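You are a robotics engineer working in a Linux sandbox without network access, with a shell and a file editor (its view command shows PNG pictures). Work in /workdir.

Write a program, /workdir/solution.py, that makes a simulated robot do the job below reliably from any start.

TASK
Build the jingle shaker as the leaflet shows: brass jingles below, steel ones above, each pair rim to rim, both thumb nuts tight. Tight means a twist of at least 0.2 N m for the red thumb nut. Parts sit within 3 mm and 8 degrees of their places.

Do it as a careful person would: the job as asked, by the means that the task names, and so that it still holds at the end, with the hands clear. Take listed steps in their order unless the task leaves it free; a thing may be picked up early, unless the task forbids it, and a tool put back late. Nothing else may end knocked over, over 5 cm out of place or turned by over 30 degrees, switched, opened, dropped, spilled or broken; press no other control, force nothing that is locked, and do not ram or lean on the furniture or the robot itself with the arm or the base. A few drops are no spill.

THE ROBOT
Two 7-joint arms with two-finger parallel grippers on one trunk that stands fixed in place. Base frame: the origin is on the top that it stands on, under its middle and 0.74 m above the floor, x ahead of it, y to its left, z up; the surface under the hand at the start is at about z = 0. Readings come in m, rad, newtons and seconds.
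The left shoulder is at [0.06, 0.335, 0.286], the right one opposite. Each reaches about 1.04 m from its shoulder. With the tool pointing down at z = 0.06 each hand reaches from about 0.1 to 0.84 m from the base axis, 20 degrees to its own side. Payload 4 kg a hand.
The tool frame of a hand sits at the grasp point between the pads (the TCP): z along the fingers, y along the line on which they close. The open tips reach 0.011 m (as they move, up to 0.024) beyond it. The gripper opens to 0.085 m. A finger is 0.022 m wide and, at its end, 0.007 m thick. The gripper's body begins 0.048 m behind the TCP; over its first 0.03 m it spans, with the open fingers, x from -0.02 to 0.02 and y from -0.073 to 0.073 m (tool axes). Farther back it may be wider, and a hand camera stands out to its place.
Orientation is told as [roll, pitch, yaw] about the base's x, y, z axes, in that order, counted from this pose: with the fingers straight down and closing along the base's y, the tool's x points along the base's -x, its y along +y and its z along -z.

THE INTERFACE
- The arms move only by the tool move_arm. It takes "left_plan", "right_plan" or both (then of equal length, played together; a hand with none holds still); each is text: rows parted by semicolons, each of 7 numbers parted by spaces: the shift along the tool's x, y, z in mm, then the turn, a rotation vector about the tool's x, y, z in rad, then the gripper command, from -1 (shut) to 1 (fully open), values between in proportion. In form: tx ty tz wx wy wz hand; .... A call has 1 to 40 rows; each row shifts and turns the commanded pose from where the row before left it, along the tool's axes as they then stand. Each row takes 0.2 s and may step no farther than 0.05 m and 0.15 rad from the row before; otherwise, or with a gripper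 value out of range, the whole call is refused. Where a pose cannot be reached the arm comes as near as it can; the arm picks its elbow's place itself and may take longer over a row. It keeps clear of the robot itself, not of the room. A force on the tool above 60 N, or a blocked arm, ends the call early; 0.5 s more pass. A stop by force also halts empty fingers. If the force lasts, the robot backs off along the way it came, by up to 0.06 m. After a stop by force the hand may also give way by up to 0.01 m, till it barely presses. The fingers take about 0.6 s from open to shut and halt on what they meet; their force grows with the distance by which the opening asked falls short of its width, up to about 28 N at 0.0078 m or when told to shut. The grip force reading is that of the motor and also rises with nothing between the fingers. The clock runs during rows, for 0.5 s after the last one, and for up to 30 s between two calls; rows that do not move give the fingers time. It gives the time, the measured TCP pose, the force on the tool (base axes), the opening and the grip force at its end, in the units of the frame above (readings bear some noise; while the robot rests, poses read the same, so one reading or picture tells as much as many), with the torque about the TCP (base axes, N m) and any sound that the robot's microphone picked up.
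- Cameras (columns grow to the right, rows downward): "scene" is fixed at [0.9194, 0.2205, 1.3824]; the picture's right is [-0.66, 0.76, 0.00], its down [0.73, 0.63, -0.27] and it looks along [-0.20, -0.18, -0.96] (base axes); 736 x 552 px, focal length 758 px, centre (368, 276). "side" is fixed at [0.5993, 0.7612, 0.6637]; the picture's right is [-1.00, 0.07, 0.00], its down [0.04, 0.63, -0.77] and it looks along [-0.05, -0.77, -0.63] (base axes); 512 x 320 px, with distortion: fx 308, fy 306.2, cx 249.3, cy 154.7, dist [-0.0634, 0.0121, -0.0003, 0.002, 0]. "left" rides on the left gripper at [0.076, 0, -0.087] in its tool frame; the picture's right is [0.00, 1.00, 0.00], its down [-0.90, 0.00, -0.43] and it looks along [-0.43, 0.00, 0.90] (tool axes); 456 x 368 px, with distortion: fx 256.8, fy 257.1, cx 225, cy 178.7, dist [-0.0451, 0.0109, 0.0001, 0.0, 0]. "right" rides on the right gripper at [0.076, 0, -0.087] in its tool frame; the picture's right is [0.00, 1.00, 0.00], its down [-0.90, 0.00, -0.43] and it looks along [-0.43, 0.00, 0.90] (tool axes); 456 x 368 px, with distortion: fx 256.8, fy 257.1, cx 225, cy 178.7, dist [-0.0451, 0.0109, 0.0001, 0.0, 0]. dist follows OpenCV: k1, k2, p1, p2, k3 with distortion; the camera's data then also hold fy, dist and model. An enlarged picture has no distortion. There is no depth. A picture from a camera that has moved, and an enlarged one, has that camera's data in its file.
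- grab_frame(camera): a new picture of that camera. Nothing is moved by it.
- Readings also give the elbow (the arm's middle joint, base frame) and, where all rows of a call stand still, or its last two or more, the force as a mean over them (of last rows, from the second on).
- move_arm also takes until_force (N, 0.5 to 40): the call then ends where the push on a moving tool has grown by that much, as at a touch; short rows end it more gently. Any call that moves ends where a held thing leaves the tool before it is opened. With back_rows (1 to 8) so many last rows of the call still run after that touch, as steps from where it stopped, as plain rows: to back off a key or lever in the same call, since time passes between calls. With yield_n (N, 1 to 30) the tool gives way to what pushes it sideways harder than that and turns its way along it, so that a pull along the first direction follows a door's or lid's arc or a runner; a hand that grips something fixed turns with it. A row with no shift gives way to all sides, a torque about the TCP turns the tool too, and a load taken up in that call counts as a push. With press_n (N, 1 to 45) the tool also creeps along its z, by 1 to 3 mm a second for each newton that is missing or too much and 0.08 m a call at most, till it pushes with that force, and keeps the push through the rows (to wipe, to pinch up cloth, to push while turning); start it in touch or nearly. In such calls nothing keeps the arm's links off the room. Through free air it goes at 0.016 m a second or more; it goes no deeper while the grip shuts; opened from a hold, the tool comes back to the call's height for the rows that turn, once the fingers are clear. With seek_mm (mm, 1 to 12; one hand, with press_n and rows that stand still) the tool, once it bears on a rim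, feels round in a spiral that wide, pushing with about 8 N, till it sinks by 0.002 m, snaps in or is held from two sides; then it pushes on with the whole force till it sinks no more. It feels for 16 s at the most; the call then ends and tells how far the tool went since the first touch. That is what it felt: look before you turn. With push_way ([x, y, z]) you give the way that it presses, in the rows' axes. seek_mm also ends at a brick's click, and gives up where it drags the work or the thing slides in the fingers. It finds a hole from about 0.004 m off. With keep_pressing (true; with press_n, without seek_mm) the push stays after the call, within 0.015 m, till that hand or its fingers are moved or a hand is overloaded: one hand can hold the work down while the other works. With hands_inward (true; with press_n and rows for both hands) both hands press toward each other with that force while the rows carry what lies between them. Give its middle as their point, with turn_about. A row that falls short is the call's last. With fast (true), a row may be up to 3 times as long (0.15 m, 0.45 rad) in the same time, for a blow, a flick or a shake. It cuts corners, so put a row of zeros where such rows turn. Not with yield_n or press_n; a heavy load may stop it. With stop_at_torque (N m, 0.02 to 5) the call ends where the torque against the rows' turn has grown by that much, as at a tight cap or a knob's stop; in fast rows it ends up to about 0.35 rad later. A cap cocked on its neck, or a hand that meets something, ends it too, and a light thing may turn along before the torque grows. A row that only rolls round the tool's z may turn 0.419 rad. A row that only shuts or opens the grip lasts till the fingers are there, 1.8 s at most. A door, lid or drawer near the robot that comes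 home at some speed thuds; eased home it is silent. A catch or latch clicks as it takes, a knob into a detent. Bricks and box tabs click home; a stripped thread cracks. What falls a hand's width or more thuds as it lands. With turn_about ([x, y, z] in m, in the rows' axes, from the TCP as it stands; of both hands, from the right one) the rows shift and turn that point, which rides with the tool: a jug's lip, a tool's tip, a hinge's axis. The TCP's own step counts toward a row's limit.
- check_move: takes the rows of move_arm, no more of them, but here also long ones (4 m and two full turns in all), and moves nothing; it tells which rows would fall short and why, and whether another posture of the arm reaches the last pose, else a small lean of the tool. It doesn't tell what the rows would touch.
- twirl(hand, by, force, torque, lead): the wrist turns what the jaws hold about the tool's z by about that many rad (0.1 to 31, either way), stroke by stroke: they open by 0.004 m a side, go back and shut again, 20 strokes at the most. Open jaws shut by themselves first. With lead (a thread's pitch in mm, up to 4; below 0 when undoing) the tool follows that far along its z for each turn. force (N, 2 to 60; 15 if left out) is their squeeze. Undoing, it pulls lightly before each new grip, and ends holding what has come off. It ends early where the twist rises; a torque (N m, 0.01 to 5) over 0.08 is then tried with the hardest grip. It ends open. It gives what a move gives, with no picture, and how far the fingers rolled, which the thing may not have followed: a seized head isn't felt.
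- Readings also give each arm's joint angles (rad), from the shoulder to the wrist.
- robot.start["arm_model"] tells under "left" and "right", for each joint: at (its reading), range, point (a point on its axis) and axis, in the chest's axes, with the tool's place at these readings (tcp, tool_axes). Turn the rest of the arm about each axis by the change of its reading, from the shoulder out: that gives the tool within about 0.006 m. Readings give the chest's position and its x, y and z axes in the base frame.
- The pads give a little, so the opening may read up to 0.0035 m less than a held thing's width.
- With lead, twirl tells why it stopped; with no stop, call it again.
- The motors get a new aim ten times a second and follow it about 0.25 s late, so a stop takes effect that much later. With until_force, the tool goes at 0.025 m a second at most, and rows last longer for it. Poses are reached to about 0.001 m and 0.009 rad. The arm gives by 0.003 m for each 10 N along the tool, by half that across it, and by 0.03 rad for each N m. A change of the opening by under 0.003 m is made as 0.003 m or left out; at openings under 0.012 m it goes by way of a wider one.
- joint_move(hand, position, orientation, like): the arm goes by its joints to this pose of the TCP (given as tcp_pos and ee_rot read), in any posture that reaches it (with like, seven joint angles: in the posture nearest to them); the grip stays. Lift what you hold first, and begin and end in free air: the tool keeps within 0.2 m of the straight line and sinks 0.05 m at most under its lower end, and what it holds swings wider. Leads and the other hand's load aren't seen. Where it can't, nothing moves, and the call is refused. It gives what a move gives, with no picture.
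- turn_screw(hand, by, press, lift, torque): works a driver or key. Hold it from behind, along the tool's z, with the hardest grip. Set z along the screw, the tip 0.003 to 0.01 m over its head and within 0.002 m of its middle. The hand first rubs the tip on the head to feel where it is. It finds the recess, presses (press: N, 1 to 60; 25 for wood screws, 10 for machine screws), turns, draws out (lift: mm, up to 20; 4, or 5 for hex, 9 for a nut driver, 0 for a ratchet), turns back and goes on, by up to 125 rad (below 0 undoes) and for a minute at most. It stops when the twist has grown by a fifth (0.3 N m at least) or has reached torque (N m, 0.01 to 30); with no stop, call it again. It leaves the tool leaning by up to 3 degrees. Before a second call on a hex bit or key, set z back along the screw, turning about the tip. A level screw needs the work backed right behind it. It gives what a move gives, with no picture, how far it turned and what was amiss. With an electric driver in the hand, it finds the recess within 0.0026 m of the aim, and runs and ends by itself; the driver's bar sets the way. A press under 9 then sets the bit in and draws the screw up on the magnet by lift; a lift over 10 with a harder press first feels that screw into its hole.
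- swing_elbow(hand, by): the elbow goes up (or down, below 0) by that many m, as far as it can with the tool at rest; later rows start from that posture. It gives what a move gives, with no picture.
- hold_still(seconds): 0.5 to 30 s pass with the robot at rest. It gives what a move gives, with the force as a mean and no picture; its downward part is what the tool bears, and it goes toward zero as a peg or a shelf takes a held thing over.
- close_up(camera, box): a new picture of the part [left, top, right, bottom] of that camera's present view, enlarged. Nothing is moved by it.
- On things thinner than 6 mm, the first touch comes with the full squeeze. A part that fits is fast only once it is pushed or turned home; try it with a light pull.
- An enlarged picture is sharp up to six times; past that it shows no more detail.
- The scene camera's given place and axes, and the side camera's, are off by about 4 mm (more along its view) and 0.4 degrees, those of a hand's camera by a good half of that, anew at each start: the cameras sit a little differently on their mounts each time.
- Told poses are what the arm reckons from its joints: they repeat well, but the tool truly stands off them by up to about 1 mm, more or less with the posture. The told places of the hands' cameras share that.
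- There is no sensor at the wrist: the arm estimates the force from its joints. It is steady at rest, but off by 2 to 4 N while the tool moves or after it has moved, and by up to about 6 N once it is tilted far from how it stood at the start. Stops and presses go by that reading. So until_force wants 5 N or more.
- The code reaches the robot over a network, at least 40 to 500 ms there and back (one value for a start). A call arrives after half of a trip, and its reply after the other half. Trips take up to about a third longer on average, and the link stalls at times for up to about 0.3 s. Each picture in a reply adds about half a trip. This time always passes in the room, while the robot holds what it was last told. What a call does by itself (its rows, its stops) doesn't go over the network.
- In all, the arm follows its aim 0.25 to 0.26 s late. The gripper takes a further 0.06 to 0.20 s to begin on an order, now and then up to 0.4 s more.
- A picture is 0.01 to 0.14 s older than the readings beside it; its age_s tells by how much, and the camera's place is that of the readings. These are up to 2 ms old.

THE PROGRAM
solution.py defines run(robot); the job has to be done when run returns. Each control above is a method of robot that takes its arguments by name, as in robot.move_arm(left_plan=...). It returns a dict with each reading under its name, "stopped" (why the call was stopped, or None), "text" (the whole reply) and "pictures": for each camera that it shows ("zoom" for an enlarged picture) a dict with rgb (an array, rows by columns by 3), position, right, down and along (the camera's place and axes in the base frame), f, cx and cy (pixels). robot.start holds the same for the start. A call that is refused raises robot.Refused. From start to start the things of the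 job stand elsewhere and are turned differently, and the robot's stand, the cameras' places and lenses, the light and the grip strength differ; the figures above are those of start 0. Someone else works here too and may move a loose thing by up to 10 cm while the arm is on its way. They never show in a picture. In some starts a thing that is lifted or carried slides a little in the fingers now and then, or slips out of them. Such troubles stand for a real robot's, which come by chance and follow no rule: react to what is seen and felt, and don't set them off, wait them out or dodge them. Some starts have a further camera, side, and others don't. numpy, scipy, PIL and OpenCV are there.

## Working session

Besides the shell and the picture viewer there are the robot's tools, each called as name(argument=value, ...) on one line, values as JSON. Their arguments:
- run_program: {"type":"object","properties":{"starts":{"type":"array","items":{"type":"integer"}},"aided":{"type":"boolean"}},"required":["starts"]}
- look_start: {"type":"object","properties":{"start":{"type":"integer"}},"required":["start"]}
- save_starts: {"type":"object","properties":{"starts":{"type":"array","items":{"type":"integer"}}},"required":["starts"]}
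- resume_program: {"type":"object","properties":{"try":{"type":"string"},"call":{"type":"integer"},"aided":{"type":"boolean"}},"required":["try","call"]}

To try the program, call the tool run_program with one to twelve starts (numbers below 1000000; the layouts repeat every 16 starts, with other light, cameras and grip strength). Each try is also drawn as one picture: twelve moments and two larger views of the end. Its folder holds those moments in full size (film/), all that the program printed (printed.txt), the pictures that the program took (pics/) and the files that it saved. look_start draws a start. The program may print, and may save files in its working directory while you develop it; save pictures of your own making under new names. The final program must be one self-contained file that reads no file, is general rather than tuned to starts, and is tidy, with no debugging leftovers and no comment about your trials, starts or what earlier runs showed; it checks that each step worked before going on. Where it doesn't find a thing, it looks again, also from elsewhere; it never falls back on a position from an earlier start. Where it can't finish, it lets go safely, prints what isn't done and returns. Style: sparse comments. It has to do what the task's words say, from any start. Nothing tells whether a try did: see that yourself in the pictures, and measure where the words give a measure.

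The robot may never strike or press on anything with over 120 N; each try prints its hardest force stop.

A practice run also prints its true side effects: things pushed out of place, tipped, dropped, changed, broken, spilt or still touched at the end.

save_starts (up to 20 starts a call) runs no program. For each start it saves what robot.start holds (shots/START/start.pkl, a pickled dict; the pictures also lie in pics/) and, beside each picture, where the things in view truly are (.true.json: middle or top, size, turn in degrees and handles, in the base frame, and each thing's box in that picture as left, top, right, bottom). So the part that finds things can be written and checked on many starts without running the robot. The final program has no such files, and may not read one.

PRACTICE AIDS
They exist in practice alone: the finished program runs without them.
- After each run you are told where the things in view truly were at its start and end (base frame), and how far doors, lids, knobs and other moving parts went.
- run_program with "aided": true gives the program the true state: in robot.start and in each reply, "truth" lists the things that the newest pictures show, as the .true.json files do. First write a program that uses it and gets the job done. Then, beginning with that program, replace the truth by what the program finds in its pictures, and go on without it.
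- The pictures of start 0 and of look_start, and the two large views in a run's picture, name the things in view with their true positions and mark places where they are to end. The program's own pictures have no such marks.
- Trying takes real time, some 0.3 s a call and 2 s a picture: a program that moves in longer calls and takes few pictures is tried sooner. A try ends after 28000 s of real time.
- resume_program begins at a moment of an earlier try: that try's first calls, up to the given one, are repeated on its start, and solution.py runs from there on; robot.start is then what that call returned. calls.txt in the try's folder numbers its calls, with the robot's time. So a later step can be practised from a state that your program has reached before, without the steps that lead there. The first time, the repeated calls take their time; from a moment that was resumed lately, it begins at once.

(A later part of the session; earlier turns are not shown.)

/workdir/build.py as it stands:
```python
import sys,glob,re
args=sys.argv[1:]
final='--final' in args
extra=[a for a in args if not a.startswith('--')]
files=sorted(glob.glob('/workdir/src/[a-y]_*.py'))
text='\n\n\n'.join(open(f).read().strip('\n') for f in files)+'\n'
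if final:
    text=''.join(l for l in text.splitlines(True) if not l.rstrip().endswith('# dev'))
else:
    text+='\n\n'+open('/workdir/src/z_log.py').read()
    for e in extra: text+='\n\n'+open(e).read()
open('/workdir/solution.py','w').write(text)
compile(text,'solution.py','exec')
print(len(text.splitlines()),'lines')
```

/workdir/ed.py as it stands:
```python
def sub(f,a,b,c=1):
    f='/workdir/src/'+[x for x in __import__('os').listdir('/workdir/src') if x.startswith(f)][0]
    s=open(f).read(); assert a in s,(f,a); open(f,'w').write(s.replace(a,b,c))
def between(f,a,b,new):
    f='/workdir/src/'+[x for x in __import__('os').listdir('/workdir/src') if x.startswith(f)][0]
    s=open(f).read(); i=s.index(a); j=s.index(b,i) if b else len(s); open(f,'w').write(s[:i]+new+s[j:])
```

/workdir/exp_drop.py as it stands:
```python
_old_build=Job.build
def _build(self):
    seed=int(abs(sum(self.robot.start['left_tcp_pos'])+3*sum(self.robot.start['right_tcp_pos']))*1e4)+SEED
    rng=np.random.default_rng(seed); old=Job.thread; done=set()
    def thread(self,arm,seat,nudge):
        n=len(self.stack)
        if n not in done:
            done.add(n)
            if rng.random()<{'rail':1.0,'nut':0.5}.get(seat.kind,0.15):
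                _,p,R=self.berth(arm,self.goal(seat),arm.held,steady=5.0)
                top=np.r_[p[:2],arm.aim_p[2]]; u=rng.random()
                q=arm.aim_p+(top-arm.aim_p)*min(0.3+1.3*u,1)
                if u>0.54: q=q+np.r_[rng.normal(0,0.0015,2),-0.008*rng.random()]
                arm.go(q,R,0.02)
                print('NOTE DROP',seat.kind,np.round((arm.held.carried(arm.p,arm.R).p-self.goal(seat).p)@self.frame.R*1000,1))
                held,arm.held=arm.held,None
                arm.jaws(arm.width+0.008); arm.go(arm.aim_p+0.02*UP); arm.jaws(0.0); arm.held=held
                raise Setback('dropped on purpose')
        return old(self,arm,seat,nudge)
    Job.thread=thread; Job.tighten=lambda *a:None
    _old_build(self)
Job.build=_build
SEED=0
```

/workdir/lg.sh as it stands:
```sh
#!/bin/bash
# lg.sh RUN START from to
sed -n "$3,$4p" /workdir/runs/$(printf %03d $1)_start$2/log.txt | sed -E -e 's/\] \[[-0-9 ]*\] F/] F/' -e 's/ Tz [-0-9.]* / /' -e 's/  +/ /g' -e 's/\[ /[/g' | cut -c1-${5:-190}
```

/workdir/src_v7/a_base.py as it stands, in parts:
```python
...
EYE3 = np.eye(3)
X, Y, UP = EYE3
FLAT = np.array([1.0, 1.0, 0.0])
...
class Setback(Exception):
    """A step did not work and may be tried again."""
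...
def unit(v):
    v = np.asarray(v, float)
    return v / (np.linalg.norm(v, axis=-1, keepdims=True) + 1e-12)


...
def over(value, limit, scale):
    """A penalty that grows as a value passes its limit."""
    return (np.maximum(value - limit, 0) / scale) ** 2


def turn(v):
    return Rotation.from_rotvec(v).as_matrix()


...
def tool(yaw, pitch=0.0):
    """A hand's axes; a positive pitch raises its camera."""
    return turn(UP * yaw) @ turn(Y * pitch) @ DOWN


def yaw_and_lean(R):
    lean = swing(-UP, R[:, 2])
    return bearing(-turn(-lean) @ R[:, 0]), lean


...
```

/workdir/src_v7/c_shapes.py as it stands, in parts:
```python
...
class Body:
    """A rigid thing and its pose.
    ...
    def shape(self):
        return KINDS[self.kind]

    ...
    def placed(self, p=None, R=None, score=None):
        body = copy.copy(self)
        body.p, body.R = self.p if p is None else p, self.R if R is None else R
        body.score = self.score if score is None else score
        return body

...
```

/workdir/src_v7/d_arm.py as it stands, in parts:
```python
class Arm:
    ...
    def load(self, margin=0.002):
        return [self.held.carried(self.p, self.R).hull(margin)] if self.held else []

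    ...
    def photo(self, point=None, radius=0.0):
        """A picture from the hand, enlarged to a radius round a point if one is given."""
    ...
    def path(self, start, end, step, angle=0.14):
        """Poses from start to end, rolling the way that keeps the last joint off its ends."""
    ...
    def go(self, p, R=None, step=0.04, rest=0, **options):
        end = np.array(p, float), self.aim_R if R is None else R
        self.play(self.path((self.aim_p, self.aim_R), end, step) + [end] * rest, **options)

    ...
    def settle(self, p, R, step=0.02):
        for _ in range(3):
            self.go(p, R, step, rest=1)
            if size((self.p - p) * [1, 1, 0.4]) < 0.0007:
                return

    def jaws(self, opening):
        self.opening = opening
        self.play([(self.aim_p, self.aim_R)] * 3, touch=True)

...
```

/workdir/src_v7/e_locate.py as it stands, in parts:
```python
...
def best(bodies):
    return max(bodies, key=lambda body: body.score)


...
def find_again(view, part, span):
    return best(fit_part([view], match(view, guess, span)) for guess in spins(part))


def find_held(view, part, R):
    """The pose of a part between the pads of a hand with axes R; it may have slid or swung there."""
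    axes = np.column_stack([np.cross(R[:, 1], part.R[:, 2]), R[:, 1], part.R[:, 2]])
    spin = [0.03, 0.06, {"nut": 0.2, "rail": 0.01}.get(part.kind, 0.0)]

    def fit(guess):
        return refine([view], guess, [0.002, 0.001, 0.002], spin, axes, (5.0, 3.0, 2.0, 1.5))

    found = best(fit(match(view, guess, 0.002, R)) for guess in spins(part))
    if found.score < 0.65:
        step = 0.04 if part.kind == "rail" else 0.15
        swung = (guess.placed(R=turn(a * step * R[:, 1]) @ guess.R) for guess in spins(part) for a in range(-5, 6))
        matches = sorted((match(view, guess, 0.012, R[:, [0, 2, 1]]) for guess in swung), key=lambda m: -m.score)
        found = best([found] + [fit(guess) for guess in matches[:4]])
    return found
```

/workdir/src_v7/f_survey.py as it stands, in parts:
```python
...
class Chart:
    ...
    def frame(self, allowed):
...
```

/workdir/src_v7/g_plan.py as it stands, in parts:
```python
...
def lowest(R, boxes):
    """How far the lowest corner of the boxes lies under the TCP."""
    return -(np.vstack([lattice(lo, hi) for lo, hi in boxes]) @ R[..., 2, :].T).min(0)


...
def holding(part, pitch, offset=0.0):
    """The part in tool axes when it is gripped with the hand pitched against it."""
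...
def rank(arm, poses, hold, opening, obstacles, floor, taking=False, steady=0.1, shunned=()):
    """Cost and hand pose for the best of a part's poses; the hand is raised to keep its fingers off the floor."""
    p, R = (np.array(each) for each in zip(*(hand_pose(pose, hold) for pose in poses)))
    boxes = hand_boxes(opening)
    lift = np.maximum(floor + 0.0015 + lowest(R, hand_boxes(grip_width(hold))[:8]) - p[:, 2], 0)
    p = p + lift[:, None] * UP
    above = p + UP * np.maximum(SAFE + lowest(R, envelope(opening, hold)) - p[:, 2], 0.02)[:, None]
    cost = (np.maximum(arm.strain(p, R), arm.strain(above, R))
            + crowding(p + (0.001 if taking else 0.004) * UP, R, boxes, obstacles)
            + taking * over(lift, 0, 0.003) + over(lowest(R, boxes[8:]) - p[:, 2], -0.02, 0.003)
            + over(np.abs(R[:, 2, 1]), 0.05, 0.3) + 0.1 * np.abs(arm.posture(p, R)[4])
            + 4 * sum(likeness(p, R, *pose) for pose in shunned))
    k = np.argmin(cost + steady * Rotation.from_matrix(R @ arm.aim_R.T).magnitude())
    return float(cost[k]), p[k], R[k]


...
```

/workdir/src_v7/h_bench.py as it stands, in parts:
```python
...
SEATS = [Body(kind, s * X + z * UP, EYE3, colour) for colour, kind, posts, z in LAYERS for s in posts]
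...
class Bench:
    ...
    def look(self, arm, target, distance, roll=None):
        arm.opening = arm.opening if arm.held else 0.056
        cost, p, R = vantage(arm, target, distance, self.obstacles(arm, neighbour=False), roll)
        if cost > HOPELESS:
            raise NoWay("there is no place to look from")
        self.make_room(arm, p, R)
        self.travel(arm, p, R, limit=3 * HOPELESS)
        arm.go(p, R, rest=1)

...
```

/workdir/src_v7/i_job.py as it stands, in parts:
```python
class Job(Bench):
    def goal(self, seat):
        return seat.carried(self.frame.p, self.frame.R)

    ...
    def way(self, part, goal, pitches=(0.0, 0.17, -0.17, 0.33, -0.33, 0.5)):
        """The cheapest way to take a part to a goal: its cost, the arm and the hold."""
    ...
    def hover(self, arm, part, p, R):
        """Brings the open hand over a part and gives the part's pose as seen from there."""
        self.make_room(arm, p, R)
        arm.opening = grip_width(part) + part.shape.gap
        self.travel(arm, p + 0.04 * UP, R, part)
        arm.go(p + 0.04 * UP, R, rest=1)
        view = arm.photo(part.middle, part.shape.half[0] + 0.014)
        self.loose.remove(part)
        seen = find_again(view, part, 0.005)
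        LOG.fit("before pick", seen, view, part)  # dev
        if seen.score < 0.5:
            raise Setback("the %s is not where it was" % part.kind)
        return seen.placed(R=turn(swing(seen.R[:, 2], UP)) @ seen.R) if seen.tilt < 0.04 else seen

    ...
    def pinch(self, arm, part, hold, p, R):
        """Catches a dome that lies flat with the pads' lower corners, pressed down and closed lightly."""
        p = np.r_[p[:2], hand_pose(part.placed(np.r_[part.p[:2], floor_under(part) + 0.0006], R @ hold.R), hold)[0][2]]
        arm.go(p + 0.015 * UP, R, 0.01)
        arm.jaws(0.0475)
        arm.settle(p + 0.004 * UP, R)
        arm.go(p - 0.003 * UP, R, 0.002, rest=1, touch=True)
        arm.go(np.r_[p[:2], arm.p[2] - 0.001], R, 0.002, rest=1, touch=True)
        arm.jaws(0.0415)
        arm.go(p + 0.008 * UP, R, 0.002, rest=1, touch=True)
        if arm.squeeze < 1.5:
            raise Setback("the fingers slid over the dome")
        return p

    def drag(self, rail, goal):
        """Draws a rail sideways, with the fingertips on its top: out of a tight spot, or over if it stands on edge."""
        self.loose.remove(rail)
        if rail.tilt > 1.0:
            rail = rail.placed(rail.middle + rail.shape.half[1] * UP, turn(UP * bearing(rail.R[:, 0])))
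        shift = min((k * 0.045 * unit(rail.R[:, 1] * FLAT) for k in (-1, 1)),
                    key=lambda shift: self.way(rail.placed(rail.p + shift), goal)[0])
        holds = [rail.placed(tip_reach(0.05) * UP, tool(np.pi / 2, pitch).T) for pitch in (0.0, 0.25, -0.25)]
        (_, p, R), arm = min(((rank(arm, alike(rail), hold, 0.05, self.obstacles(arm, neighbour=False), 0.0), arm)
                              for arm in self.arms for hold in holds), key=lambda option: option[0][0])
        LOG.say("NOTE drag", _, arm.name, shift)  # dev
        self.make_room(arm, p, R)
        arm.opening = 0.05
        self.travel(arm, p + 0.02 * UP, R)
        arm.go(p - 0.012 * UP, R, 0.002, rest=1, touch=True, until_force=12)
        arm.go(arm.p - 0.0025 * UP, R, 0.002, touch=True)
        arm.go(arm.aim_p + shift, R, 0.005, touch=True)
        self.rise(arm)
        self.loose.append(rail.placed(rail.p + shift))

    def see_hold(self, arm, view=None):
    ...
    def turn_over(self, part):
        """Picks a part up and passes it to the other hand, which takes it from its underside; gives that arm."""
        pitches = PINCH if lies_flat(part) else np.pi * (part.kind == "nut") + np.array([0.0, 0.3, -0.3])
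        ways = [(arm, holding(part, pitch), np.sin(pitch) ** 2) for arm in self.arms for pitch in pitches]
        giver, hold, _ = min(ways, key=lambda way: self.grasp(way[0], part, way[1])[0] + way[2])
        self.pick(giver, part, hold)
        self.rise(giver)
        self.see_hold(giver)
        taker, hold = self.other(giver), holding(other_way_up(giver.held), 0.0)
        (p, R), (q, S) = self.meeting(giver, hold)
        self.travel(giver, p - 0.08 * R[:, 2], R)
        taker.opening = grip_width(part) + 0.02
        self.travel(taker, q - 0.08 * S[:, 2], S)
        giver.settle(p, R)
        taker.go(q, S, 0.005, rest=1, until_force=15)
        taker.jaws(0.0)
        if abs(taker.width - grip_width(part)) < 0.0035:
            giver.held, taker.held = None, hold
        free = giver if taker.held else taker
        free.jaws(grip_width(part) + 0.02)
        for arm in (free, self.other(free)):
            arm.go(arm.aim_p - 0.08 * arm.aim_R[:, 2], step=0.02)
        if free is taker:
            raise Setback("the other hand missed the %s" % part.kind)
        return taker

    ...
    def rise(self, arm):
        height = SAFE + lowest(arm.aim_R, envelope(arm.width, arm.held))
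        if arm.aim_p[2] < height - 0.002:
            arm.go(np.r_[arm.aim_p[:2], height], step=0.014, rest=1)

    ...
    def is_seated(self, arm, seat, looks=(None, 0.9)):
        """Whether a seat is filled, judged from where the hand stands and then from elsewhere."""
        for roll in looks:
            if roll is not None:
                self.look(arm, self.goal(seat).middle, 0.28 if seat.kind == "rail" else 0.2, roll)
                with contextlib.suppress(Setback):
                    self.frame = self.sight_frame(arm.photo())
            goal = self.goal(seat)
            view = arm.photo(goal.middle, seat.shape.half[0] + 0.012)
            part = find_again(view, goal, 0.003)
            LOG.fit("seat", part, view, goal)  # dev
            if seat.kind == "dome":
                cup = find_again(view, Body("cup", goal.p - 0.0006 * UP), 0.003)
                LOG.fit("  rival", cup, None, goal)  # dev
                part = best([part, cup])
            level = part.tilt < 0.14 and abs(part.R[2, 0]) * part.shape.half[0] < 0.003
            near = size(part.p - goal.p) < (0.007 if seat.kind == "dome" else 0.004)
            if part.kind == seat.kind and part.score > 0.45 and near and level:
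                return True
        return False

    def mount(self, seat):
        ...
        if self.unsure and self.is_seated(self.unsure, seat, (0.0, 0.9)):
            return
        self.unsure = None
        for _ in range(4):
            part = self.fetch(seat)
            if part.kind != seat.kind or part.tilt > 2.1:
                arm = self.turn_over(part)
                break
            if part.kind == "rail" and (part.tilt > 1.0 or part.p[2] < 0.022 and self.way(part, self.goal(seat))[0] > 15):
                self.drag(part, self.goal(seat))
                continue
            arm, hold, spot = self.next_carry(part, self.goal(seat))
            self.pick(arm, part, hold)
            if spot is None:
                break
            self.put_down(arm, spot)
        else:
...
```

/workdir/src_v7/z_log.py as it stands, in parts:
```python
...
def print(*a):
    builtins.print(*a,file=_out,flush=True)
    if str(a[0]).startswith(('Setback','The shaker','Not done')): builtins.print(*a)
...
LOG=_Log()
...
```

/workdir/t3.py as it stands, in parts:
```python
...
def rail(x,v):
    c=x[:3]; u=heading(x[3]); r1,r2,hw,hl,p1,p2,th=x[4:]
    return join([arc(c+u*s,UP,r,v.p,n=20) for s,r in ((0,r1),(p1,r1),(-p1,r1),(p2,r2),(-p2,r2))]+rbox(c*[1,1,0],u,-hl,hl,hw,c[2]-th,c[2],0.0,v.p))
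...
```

```bash
cd /workdir && cat > /tmp/e5.py <<'EOF'
import sys; sys.path.insert(0,'/workdir')
from ed import *
sub('e_','''def find_held(view''','''def find_either_way(view, part, span):
    """As find_again, but a jingle may turn out to lie the other way up."""
    rival = part.placed()
    rival.kind = {"cup": "dome", "dome": "cup"}.get(part.kind)
    return best(find_again(view, guess, span) for guess in (part, rival) if guess.kind)


def find_held(view''')
sub('i_','''        seen = find_again(view, part, 0.005)
''','''        seen = find_either_way(view, part, 0.005)
''')
sub('i_','''        if seen.score < 0.5:
            raise Setback("the %s is not where it was" % part.kind)''','''        if seen.kind != part.kind and seen.score > 0.6:
            self.loose.append(seen)
        if seen.kind != part.kind or seen.score < 0.5:
            raise Setback("the %s is not where it was" % part.kind)''')
between('i_','''            part = find_again(view, goal, 0.003)
            LOG.fit("seat"''','''            level = part.tilt''','''            part = find_either_way(view, goal, 0.003)
            LOG.fit("seat", part, view, goal)  # dev
''')
sub('i_','if part.kind == seat.kind and part.score > 0.45 and near and level:','if part.kind == seat.kind and part.score > (0.65 if seat.kind == "rail" else 0.5) and near and level:')
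sub('g_','''            + taking * over(lift, 0, 0.003) + over(lowest(R, boxes[8:]) - p[:, 2], -0.02, 0.003)
''','''            + taking * (over(lift, 0, 0.003) + over(lift, hold.shape.grip - 0.0018, 0.0006))
            + over(lowest(R, boxes[8:]) - p[:, 2], -0.02, 0.003)
''')
sub('i_','np.array([0.0, 0.3, -0.3])','np.arange(-2, 3) * 0.16')
EOF
python /tmp/e5.py
cat > /tmp/x3.py <<'EOF'
def _b(self):
    st=pickle.load(open('/workdir/runs/028_start2/state_14_1023.pkl','rb'))
    for a,m in zip(self.arms,st['mounts']): a.mount=m
    self.frame=Body('frame',*st['frame']); self.frame.stack=self.stack; self.stack+=[s.placed(s.p.copy()) for s in SEATS[:st['n']]]
    arm=self.arms[0]; part=Body('dome',[0.5322,-0.0343,0.0013],EYE3,'steel'); yaw0=yaw_and_lean(arm.R)[0]
    for v in VARIANTS:
        d=dict(pitch=0.3,yaw=0,dx=0,press=1,close=41.5,start=47.5,roll=0,lift=0); d.update(v)
        try:
            R=tool(yaw0+d['yaw'],d['pitch']); R=turn(d['roll']*unit(R[:,0]*FLAT))@R; hold=holding(part,d['pitch'] or 1e-9)
            arm.opening=0.056
            arm.go(part.p-R@hold.p+0.04*UP,R,0.015,rest=1)
            view=arm.photo(part.middle,0.036); seen=find_again(view,part,0.008); LOG.fit('x',seen,view,part)
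            part=part.placed(np.r_[seen.p[:2],0.0006])
            p=part.p-R@hold.p+d['dx']*0.001*unit(R[:,0]*FLAT)
            arm.opening=d['start']/1000
            arm.settle(p+0.004*UP,R,0.008)
            arm.go(p-0.003*UP,R,0.002,rest=1,touch=True); z=arm.p[2]
            arm.go(np.r_[p[:2],z-0.001*d['press']],R,0.002,rest=1,touch=True); f=arm.force[2]
            arm.jaws(d['close']/1000); a=(round(1000*(arm.p[2]-z),1),arm.width,arm.squeeze)
            arm.go(p+0.008*UP,R,0.002,rest=1,touch=True); b=(arm.width,arm.squeeze)
            print('RESULT',v,'z',z,'F',f,a,b,'OK' if arm.squeeze>1.2 and arm.width>0.04 else '--')
            arm.go(p+0.001*UP,R,0.004,touch=True); arm.jaws(0.056)
        except Setback as e: print('RESULT',v,e); arm.go(arm.p+0.02*UP)
Job.build=_b; Job.leave=lambda s:None
EOF
cat > /tmp/v.py <<'EOF'
VARIANTS=[{},dict(press=3),dict(press=6),dict(press=0),dict(press=-0.5),dict(dx=2),dict(dx=-2),dict(dx=4),dict(dx=-4),dict(yaw=0.12),dict(yaw=-0.1),dict(close=42.5),dict(close=43),dict(start=46),dict(pitch=0.15),dict(pitch=0.05),dict(pitch=0.4),dict(roll=0.01),dict(roll=-0.01),{}]
EOF
python build.py /tmp/x3.py /tmp/v.py
```

```text
1912 lines
```

resume_program(try="028_start2", call=650)

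```text
start 2: the program ran to its end; ended at 1439 s after 172 calls; force stops 0; side effects: none; picture: runs/029_start2/film.png
truly, at the start (base frame, m): shaker frame middle [0.488, -0.049, 0.051], turned 93.0 degrees; brass jingle middle [0.669, -0.439, 0.025], turned 179.0 degrees; brass jingle middle [0.67, -0.363, 0.025], turned 179.0 degrees; brass jingle middle [0.67, -0.287, 0.025], turned 179.0 degrees; brass jingle middle [0.593, -0.438, 0.021], turned 179.0 degrees; brass jingle middle [0.594, -0.362, 0.021], turned 179.0 degrees; brass jingle middle [0.594, -0.286, 0.021], turned 179.0 degrees; shaker spacer middle [0.648, 0.065, 0.013], turned 114.0 degrees; shaker spacer middle [0.7, 0.336, 0.01], turned 97.0 degrees; yellow shaker rail middle [0.521, 0.293, 0.026], turned -176.0 degrees; steel jingle middle [0.517, -0.437, 0.025], turned 179.0 degrees; steel jingle middle [0.518, -0.361, 0.025], turned 179.0 degrees; steel jingle middle [0.518, -0.285, 0.025], turned 179.0 degrees; steel jingle middle [0.441, -0.436, 0.021], turned 179.0 degrees; steel jingle middle [0.442, -0.36, 0.021], turned 179.0 degrees; steel jingle middle [0.442, -0.284, 0.021], turned 179.0 degrees
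truly, at the end (base frame, m): shaker frame middle [0.486, -0.051, 0.051], turned 92.0 degrees; brass jingle middle [0.486, -0.04, 0.021], turned -133.0 degrees; brass jingle middle [0.488, -0.096, 0.021], turned 137.0 degrees; brass jingle middle [0.491, -0.152, 0.021], turned 153.0 degrees; brass jingle middle [0.486, -0.039, 0.026], turned 143.0 degrees; brass jingle middle [0.488, -0.096, 0.026], turned 151.0 degrees; brass jingle middle [0.491, -0.151, 0.026], turned 154.0 degrees; shaker spacer middle [0.492, -0.203, 0.031], turned 103.0 degrees; shaker spacer middle [0.7, 0.336, 0.01], turned 97.0 degrees; yellow shaker rail middle [0.487, -0.096, 0.049], turned 92.0 degrees; steel jingle middle [0.485, -0.04, 0.057], turned 150.0 degrees; steel jingle middle [0.486, -0.096, 0.057], turned 124.0 degrees; steel jingle middle [0.489, -0.152, 0.057], turned 152.0 degrees; steel jingle middle [0.533, -0.038, 0.003], turned 165.0 degrees; steel jingle middle [0.487, -0.096, 0.062], turned 169.0 degrees; steel jingle middle [0.489, -0.152, 0.062], turned 152.0 degrees
Not done. Parts not put on: steel dome, black spacer, black spacer, green rail, red nut, red nut. Nuts not tight: 2.
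```

```bash
cd /workdir; grep RESULT runs/029_start2/log.txt | sed 's/np.float64//g'
```

```text
RESULT {} z 0.024 F 3.2 ((1.4), 0.0416, 0.2) (0.0412, 0.0) --
RESULT {'press': 3} z 0.0239 F 6.9 ((1.6), 0.0404, 2.2) (0.0428, 0.2) --
RESULT {'press': 6} stopped in row 1 (left hand): the held thing left the tool; the commanded pose is now the measured one
RESULT {'press': 0} z 0.024 F -0.6 ((0.7), 0.0428, 3.1) (0.0424, 2.7) OK
RESULT {'press': -0.5} z 0.024 F 0.0 ((1.4), 0.0416, 1.6) (0.042, 1.5) OK
RESULT {'dx': 2} z 0.024 F 2.1 ((0.6), 0.0428, 1.6) (0.0428, 1.7) OK
RESULT {'dx': -2} stopped in row 3 (left hand): the held thing left the tool; the commanded pose is now the measured one
RESULT {'dx': 4} z 0.0238 F 3.8 ((1.0), 0.0416, 0.7) (0.0412, 0.0) --
RESULT {'dx': -4} z 0.0239 F 5.4 ((0.7), 0.042, 0.6) (0.0416, 0.0) --
RESULT {'yaw': 0.12} z 0.0236 F 4.2 ((1.5), 0.0428, 0.2) (0.0424, 0.0) --
RESULT {'yaw': -0.1} stopped in row 3 (left hand): the held thing left the tool; the commanded pose is now the measured one
RESULT {'close': 42.5} z 0.0238 F 2.6 ((1.0), 0.0424, 0.8) (0.0428, 2.3) OK
RESULT {'close': 43} z 0.024 F 2.2 ((0.8), 0.0428, 3.3) (0.0428, 2.7) OK
RESULT {'start': 46} stopped in row 3 (left hand): the held thing left the tool; the commanded pose is now the measured one
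RESULT {'pitch': 0.15} stopped in row 3 (left hand): the held thing left the tool; the commanded pose is now the measured one
RESULT {'pitch': 0.05} stopped in row 3 (left hand): the held thing left the tool; the commanded pose is now the measured one
RESULT {'pitch': 0.4} z 0.0243 F 1.5 ((0.6), 0.0428, 1.9) (0.0428, 1.3) OK
RESULT {'roll': 0.01} z 0.0239 F 1.7 ((0.9), 0.0424, 2.0) (0.0424, 1.3) OK
RESULT {'roll': -0.01} z 0.0241 F 1.5 ((0.6), 0.0428, 3.5) (0.0424, 2.5) OK
RESULT {} z 0.0239 F 1.7 ((0.6), 0.0424, 5.2) (0.0424, 4.7) OK
```

```bash
cd /workdir && cat > /tmp/v.py <<'EOF'
VARIANTS=[dict(close=42.5),dict(close=43.2),dict(close=42.5,press=0),dict(close=43.2,press=0),dict(close=42.5,press=0,pitch=0.42)]*7
EOF
python build.py /tmp/x3.py /tmp/v.py
```

```text
1912 lines
```

resume_program(try="028_start2", call=650)

```text
start 2: the program ran to its end; ended at 1701 s after 331 calls; force stops 0; side effects: sh steel over is still touched; picture: runs/030_start2/film.png
truly, at the start (base frame, m): shaker frame middle [0.488, -0.049, 0.051], turned 93.0 degrees; brass jingle middle [0.669, -0.439, 0.025], turned 179.0 degrees; brass jingle middle [0.67, -0.363, 0.025], turned 179.0 degrees; brass jingle middle [0.67, -0.287, 0.025], turned 179.0 degrees; brass jingle middle [0.593, -0.438, 0.021], turned 179.0 degrees; brass jingle middle [0.594, -0.362, 0.021], turned 179.0 degrees; brass jingle middle [0.594, -0.286, 0.021], turned 179.0 degrees; shaker spacer middle [0.648, 0.065, 0.013], turned 114.0 degrees; shaker spacer middle [0.7, 0.336, 0.01], turned 97.0 degrees; yellow shaker rail middle [0.521, 0.293, 0.026], turned -176.0 degrees; steel jingle middle [0.517, -0.437, 0.025], turned 179.0 degrees; steel jingle middle [0.518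, -0.361, 0.025], turned 179.0 degrees; steel jingle middle [0.518, -0.285, 0.025], turned 179.0 degrees; steel jingle middle [0.441, -0.436, 0.021], turned 179.0 degrees; steel jingle middle [0.442, -0.36, 0.021], turned 179.0 degrees; steel jingle middle [0.442, -0.284, 0.021], turned 179.0 degrees
truly, at the end (base frame, m): 
Not done. Parts not put on: steel dome, black spacer, black spacer, green rail, red nut, red nut. Nuts not tight: 2.
```

```bash
cd /workdir; grep RESULT runs/030_start2/log.txt | sed -e 's/np.float64//g' -e 's/RESULT//' | cut -c1-120 | sort -s -t'}' -k1,1
```

```text
 {'close': 42.5} z 0.0239 F 4.3 ((0.7), 0.0428, 0.5) (0.0424, 0.1) --
 {'close': 42.5} z 0.0238 F 2.5 ((0.9), 0.0428, 2.6) (0.0428, 2.2) OK
 {'close': 42.5} z 0.0239 F 1.9 ((0.7), 0.0424, 3.6) (0.0428, 4.3) OK
 {'close': 42.5} z 0.024 F 3.4 ((0.6), 0.0428, 2.6) (0.0428, 2.3) OK
 {'close': 42.5} z 0.024 F 1.0 ((0.7), 0.0428, 3.1) (0.0428, 2.0) OK
 {'close': 42.5} z 0.0239 F 2.4 ((0.8), 0.0428, 2.9) (0.0424, 2.6) OK
 {'close': 42.5} z 0.0237 F 1.7 ((1.0), 0.0428, 3.6) (0.0424, 3.2) OK
 {'close': 42.5, 'press': 0} z 0.0237 F -0.5 ((0.9), 0.0428, 0.1) (0.0428, 0.0) --
 {'close': 42.5, 'press': 0} z 0.0239 F -0.9 ((0.7), 0.0428, 0.7) (0.0424, 0.0) --
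 {'close': 42.5, 'press': 0} z 0.0239 F 0.7 ((0.9), 0.0428, 3.3) (0.0428, 2.7) OK
 {'close': 42.5, 'press': 0} z 0.024 F 0.9 ((0.6), 0.0424, 2.8) (0.0424, 2.9) OK
 {'close': 42.5, 'press': 0} z 0.0238 F -0.6 ((0.7), 0.0428, 3.1) (0.0428, 2.7) OK
 {'close': 42.5, 'press': 0} z 0.0241 F 1.2 ((0.7), 0.0428, 3.2) (0.0428, 3.1) OK
 {'close': 42.5, 'press': 0} z 0.0238 F 1.1 ((1.1), 0.0424, 2.3) (0.0428, 2.4) OK
 {'close': 42.5, 'press': 0, 'pitch': 0.42} z 0.0243 F -0.4 ((0.5), 0.0432, 0.0) (0.0428, 0.0) --
 {'close': 42.5, 'press': 0, 'pitch': 0.42} z 0.0242 F -0.5 ((0.7), 0.0428, 0.7) (0.0424, 0.1) --
 {'close': 42.5, 'press': 0, 'pitch': 0.42} z 0.024 F -1.0 ((0.8), 0.0428, 0.8) (0.0428, 0.9) --
 {'close': 42.5, 'press': 0, 'pitch': 0.42} z 0.024 F 0.1 ((0.8), 0.0428, 1.2) (0.0428, 1.1) --
 {'close': 42.5, 'press': 0, 'pitch': 0.42} z 0.0243 F 0.5 ((0.5), 0.0428, 0.9) (0.0424, 0.1) --
 {'close': 42.5, 'press': 0, 'pitch': 0.42} z 0.0239 F 1.0 ((0.8), 0.0428, 0.8) (0.0428, 0.2) --
 {'close': 42.5, 'press': 0, 'pitch': 0.42} z 0.0239 F 0.1 ((0.8), 0.0428, 0.7) (0.0428, 1.1) --
 {'close': 43.2} z 0.0238 F 3.9 ((0.9), 0.0424, 1.5) (0.0416, 0.2) --
 {'close': 43.2} z 0.0237 F 1.9 ((0.9), 0.0428, 2.5) (0.0428, 1.9) OK
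 {'close': 43.2} z 0.0238 F 1.9 ((0.7), 0.0436, 0.4) (0.0432, 0.1) --
 {'close': 43.2} z 0.024 F 3.3 ((0.8), 0.0428, 2.6) (0.0428, 2.7) OK
 {'close': 43.2} z 0.0239 F 1.5 ((1.0), 0.0428, 2.7) (0.0428, 2.5) OK
 {'close': 43.2} z 0.0236 F 3.7 ((1.1), 0.0428, 3.2) (0.0428, 2.6) OK
 {'close': 43.2} z 0.0237 F 1.8 ((0.9), 0.0428, 1.4) (0.0424, 0.1) --
 {'close': 43.2, 'press': 0} z 0.0238 F -1.2 ((0.8), 0.0436, 0.0) (0.0436, 0.0) --
 {'close': 43.2, 'press': 0} z 0.024 F 0.6 ((0.5), 0.0436, 0.4) (0.0436, 0.0) --
 {'close': 43.2, 'press': 0} z 0.0239 F 0.5 ((0.7), 0.0432, 0.1) (0.0432, 0.1) --
 {'close': 43.2, 'press': 0} z 0.024 F 1.1 ((0.8), 0.0424, 2.6) (0.0424, 2.8) OK
 {'close': 43.2, 'press': 0} z 0.0239 F 0.2 ((0.8), 0.0428, 3.4) (0.0428, 3.1) OK
 {'close': 43.2, 'press': 0} z 0.0238 F -0.7 ((0.9), 0.0428, 1.2) (0.0428, 0.4) --
 {'close': 43.2, 'press': 0} z 0.0239 F 0.5 ((0.8), 0.0424, 2.9) (0.0428, 3.0) OK
```

```bash
cd /workdir && cat > /tmp/e6.py <<'EOF'
import sys; sys.path.insert(0,'/workdir')
from ed import *
between('i_','''        arm.jaws(0.0475)
''','''    def drag(''','''        for opening in (0.0424, 0.042, 0.0427):
            arm.jaws(0.0475)
            arm.settle(p + 0.004 * UP, R)
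            arm.go(p - 0.003 * UP, R, 0.002, rest=1, touch=True)
            arm.go(np.r_[p[:2], arm.p[2] - 0.001], R, 0.002, rest=1, touch=True)
            with contextlib.suppress(Setback):
                arm.jaws(opening)
                arm.go(p + 0.008 * UP, R, 0.002, rest=1, touch=True)
                if arm.squeeze > 1.5:
                    return p
        raise Setback("the fingers slid over the dome")

    def is_hemmed_in(self, rail, goal):
        """Whether a fallen rail has to be shifted before it can be gripped."""
        cost = self.way(rail, goal)[0] + 5 * len(self.shunned)
        return rail.tilt > 1.0 or rail.p[2] < 0.025 and cost > (15 if rail.laid else 4.5)

''')
sub('i_','''if part.kind == "rail" and (part.tilt > 1.0 or part.p[2] < 0.022 and self.way(part, self.goal(seat))[0] > 15):''','''if part.kind == "rail" and self.is_hemmed_in(part, self.goal(seat)):''')
sub('i_','''        self.rise(arm)
        self.loose.append(rail.placed(rail.p + shift))''','''        self.rise(arm)
        rail.laid, self.shunned = True, []
        self.loose.append(rail.placed(rail.p + shift))''')
sub('i_','tries=7','tries=9')
EOF
python /tmp/e6.py; python build.py; for n in $(grep -n "did not get" runs/028_start4/log.txt | cut -d: -f1); do ./lg.sh 28 4 $((n-6)) $((n)) 170; done
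```

```text
1891 lines
 elbow 0.0705 [0.3035 -0.0031 0.2591]
 elbow 0.0467 [0.3033 -0.0032 0.259 ]
 l 2073.1 [0.2254 -0.2 0.1973] e [-0.3 0.5 -0.3] F [1.3 1. 0.3] w 0.0555 0.0 q [0.8 0.8 -0.6 1.3 0.1 1.2 0.9] ed 91 gap 98 
 elbow 0.0908 [0.2254 -0.2 0.1973]
 elbow 0.0344 [0.2256 -0.1993 0.1979]
 l 2076.8 [0.1644 -0.3582 0.1493] e [2.9 5.6 2.3] F [0. 0.8 -0.1] w 0.0555 0.1 q [1.2 1.1 -0.3 0.7 -0.1 1.3 1.4] ed 42 gap 49 
Setback: the left arm did not get where it was sent
 l 2343.1 [0.3993 0.2625 0.1472] e [0.1 0.9 0.2] F [-0.5 0.9 0.3] w 0.0555 0.1 q [0.5 0.3 0.4 2.1 -0.2 0.8 0.4] ed 41 gap 136 
 FIT inspect #322 spacer black score 0.18 [401. 260.6 16.8] d [14.2 -19.7 -4.2] tilt 85.6 
 travel left [0.159 -0.3663 0.147 ] cost 115.3 6
 l 2347.6 [0.3145 0.0418 0.1472] e [-0.6 -0.1 0.2] F [-0.9 -0.3 -1.1] w 0.0555 0.1 q [0.8 0.4 0.1 1.9 -0.2 0.9 0.6] ed 8 gap 131 
 l 2349.8 [0.2306 -0.1773 0.147 ] e [-0.4 0.6 -0. ] F [-0.7 1. -0.4] w 0.0555 0.0 q [1. 0.7 -0.2 1.4 -0.2 1. 1. ] ed 35 gap 109 
 l 2351.8 [0.1654 -0.3487 0.1469] e [6.4 17.6 -0.1] F [0. 0.1 -0.7] w 0.0555 0.1 q [1.1 1.1 -0.4 0.7 -0.1 1.3 1.4] ed 47 gap 62 
Setback: the left arm did not get where it was sent
```

```bash
cd /workdir && for d in runs/02[2458]*; do grep -H "travel" $d/log.txt | awk -v d=$d '{c=$(NF-1); if (c>12) print c, d, $3,$4,$5,$6,$7}'; done | sort -g | tail -24
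```

```text
53.8 runs/022_start20 left [0.47 0.42 0.39] cost
57.4 runs/022_start58 right [0.1984 0.3328 0.0833] cost
64.1 runs/024_start74 right [0.2022 0.3375 0.0841] cost
71.6 runs/024_start36 left [ 0.4126 -0.0894 0.1541]
71.7 runs/022_start58 right [0.1986 0.3327 0.0835] cost
71.8 runs/024_start1 right [ 0.3659 -0.0041 0.147
72.8 runs/024_start1 left [0.47 0.42 0.39] cost
79.0 runs/025_start90 right [0.2021 0.3364 0.0846] cost
83.3 runs/022_start58 right [0.1985 0.3324 0.0834] cost
96.0 runs/028_start4 left [ 0.159 -0.3663 0.147
98.3 runs/028_start4 left [0.47 0.42 0.39] cost
103.1 runs/028_start4 left [0.47 0.42 0.39] cost
109.0 runs/028_start4 left [ 0.1615 -0.3638 0.147
114.2 runs/028_start4 left [ 0.159 -0.3663 0.147
114.2 runs/028_start4 left [0.47 0.42 0.39] cost
115.3 runs/028_start4 left [ 0.159 -0.3663 0.147
123.8 runs/022_start58 right [0.1985 0.3325 0.0833] cost
185.7 runs/024_start30 right [0.3905 0.0103 0.1544] cost
187.3 runs/024_start1 right [0.0177 0.2052 0.147 ]
293.4 runs/022_start20 left [ 0.17 -0.283 0.147]
460.1 runs/024_start1 left [-0.0215 -0.3688 0.147 ]
494.1 runs/028_start4 right [-0.0023 0.1977 0.147 ]
552.5 runs/028_start4 right [-0.0348 0.1827 0.147 ]
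968.6 runs/024_start1 left [-0.059 -0.3613 0.147 ]
```

```bash
cd /workdir && sed -i 's/limit=3 \* HOPELESS/limit=2 * HOPELESS/' src/h_bench.py && python build.py exp_drop.py && rm -rf src_v7 && cp -r src src_v7; df -h /workdir | tail -1
```

```text
1916 lines
/dev/vda        252G  6.4G   75G   8% /
```

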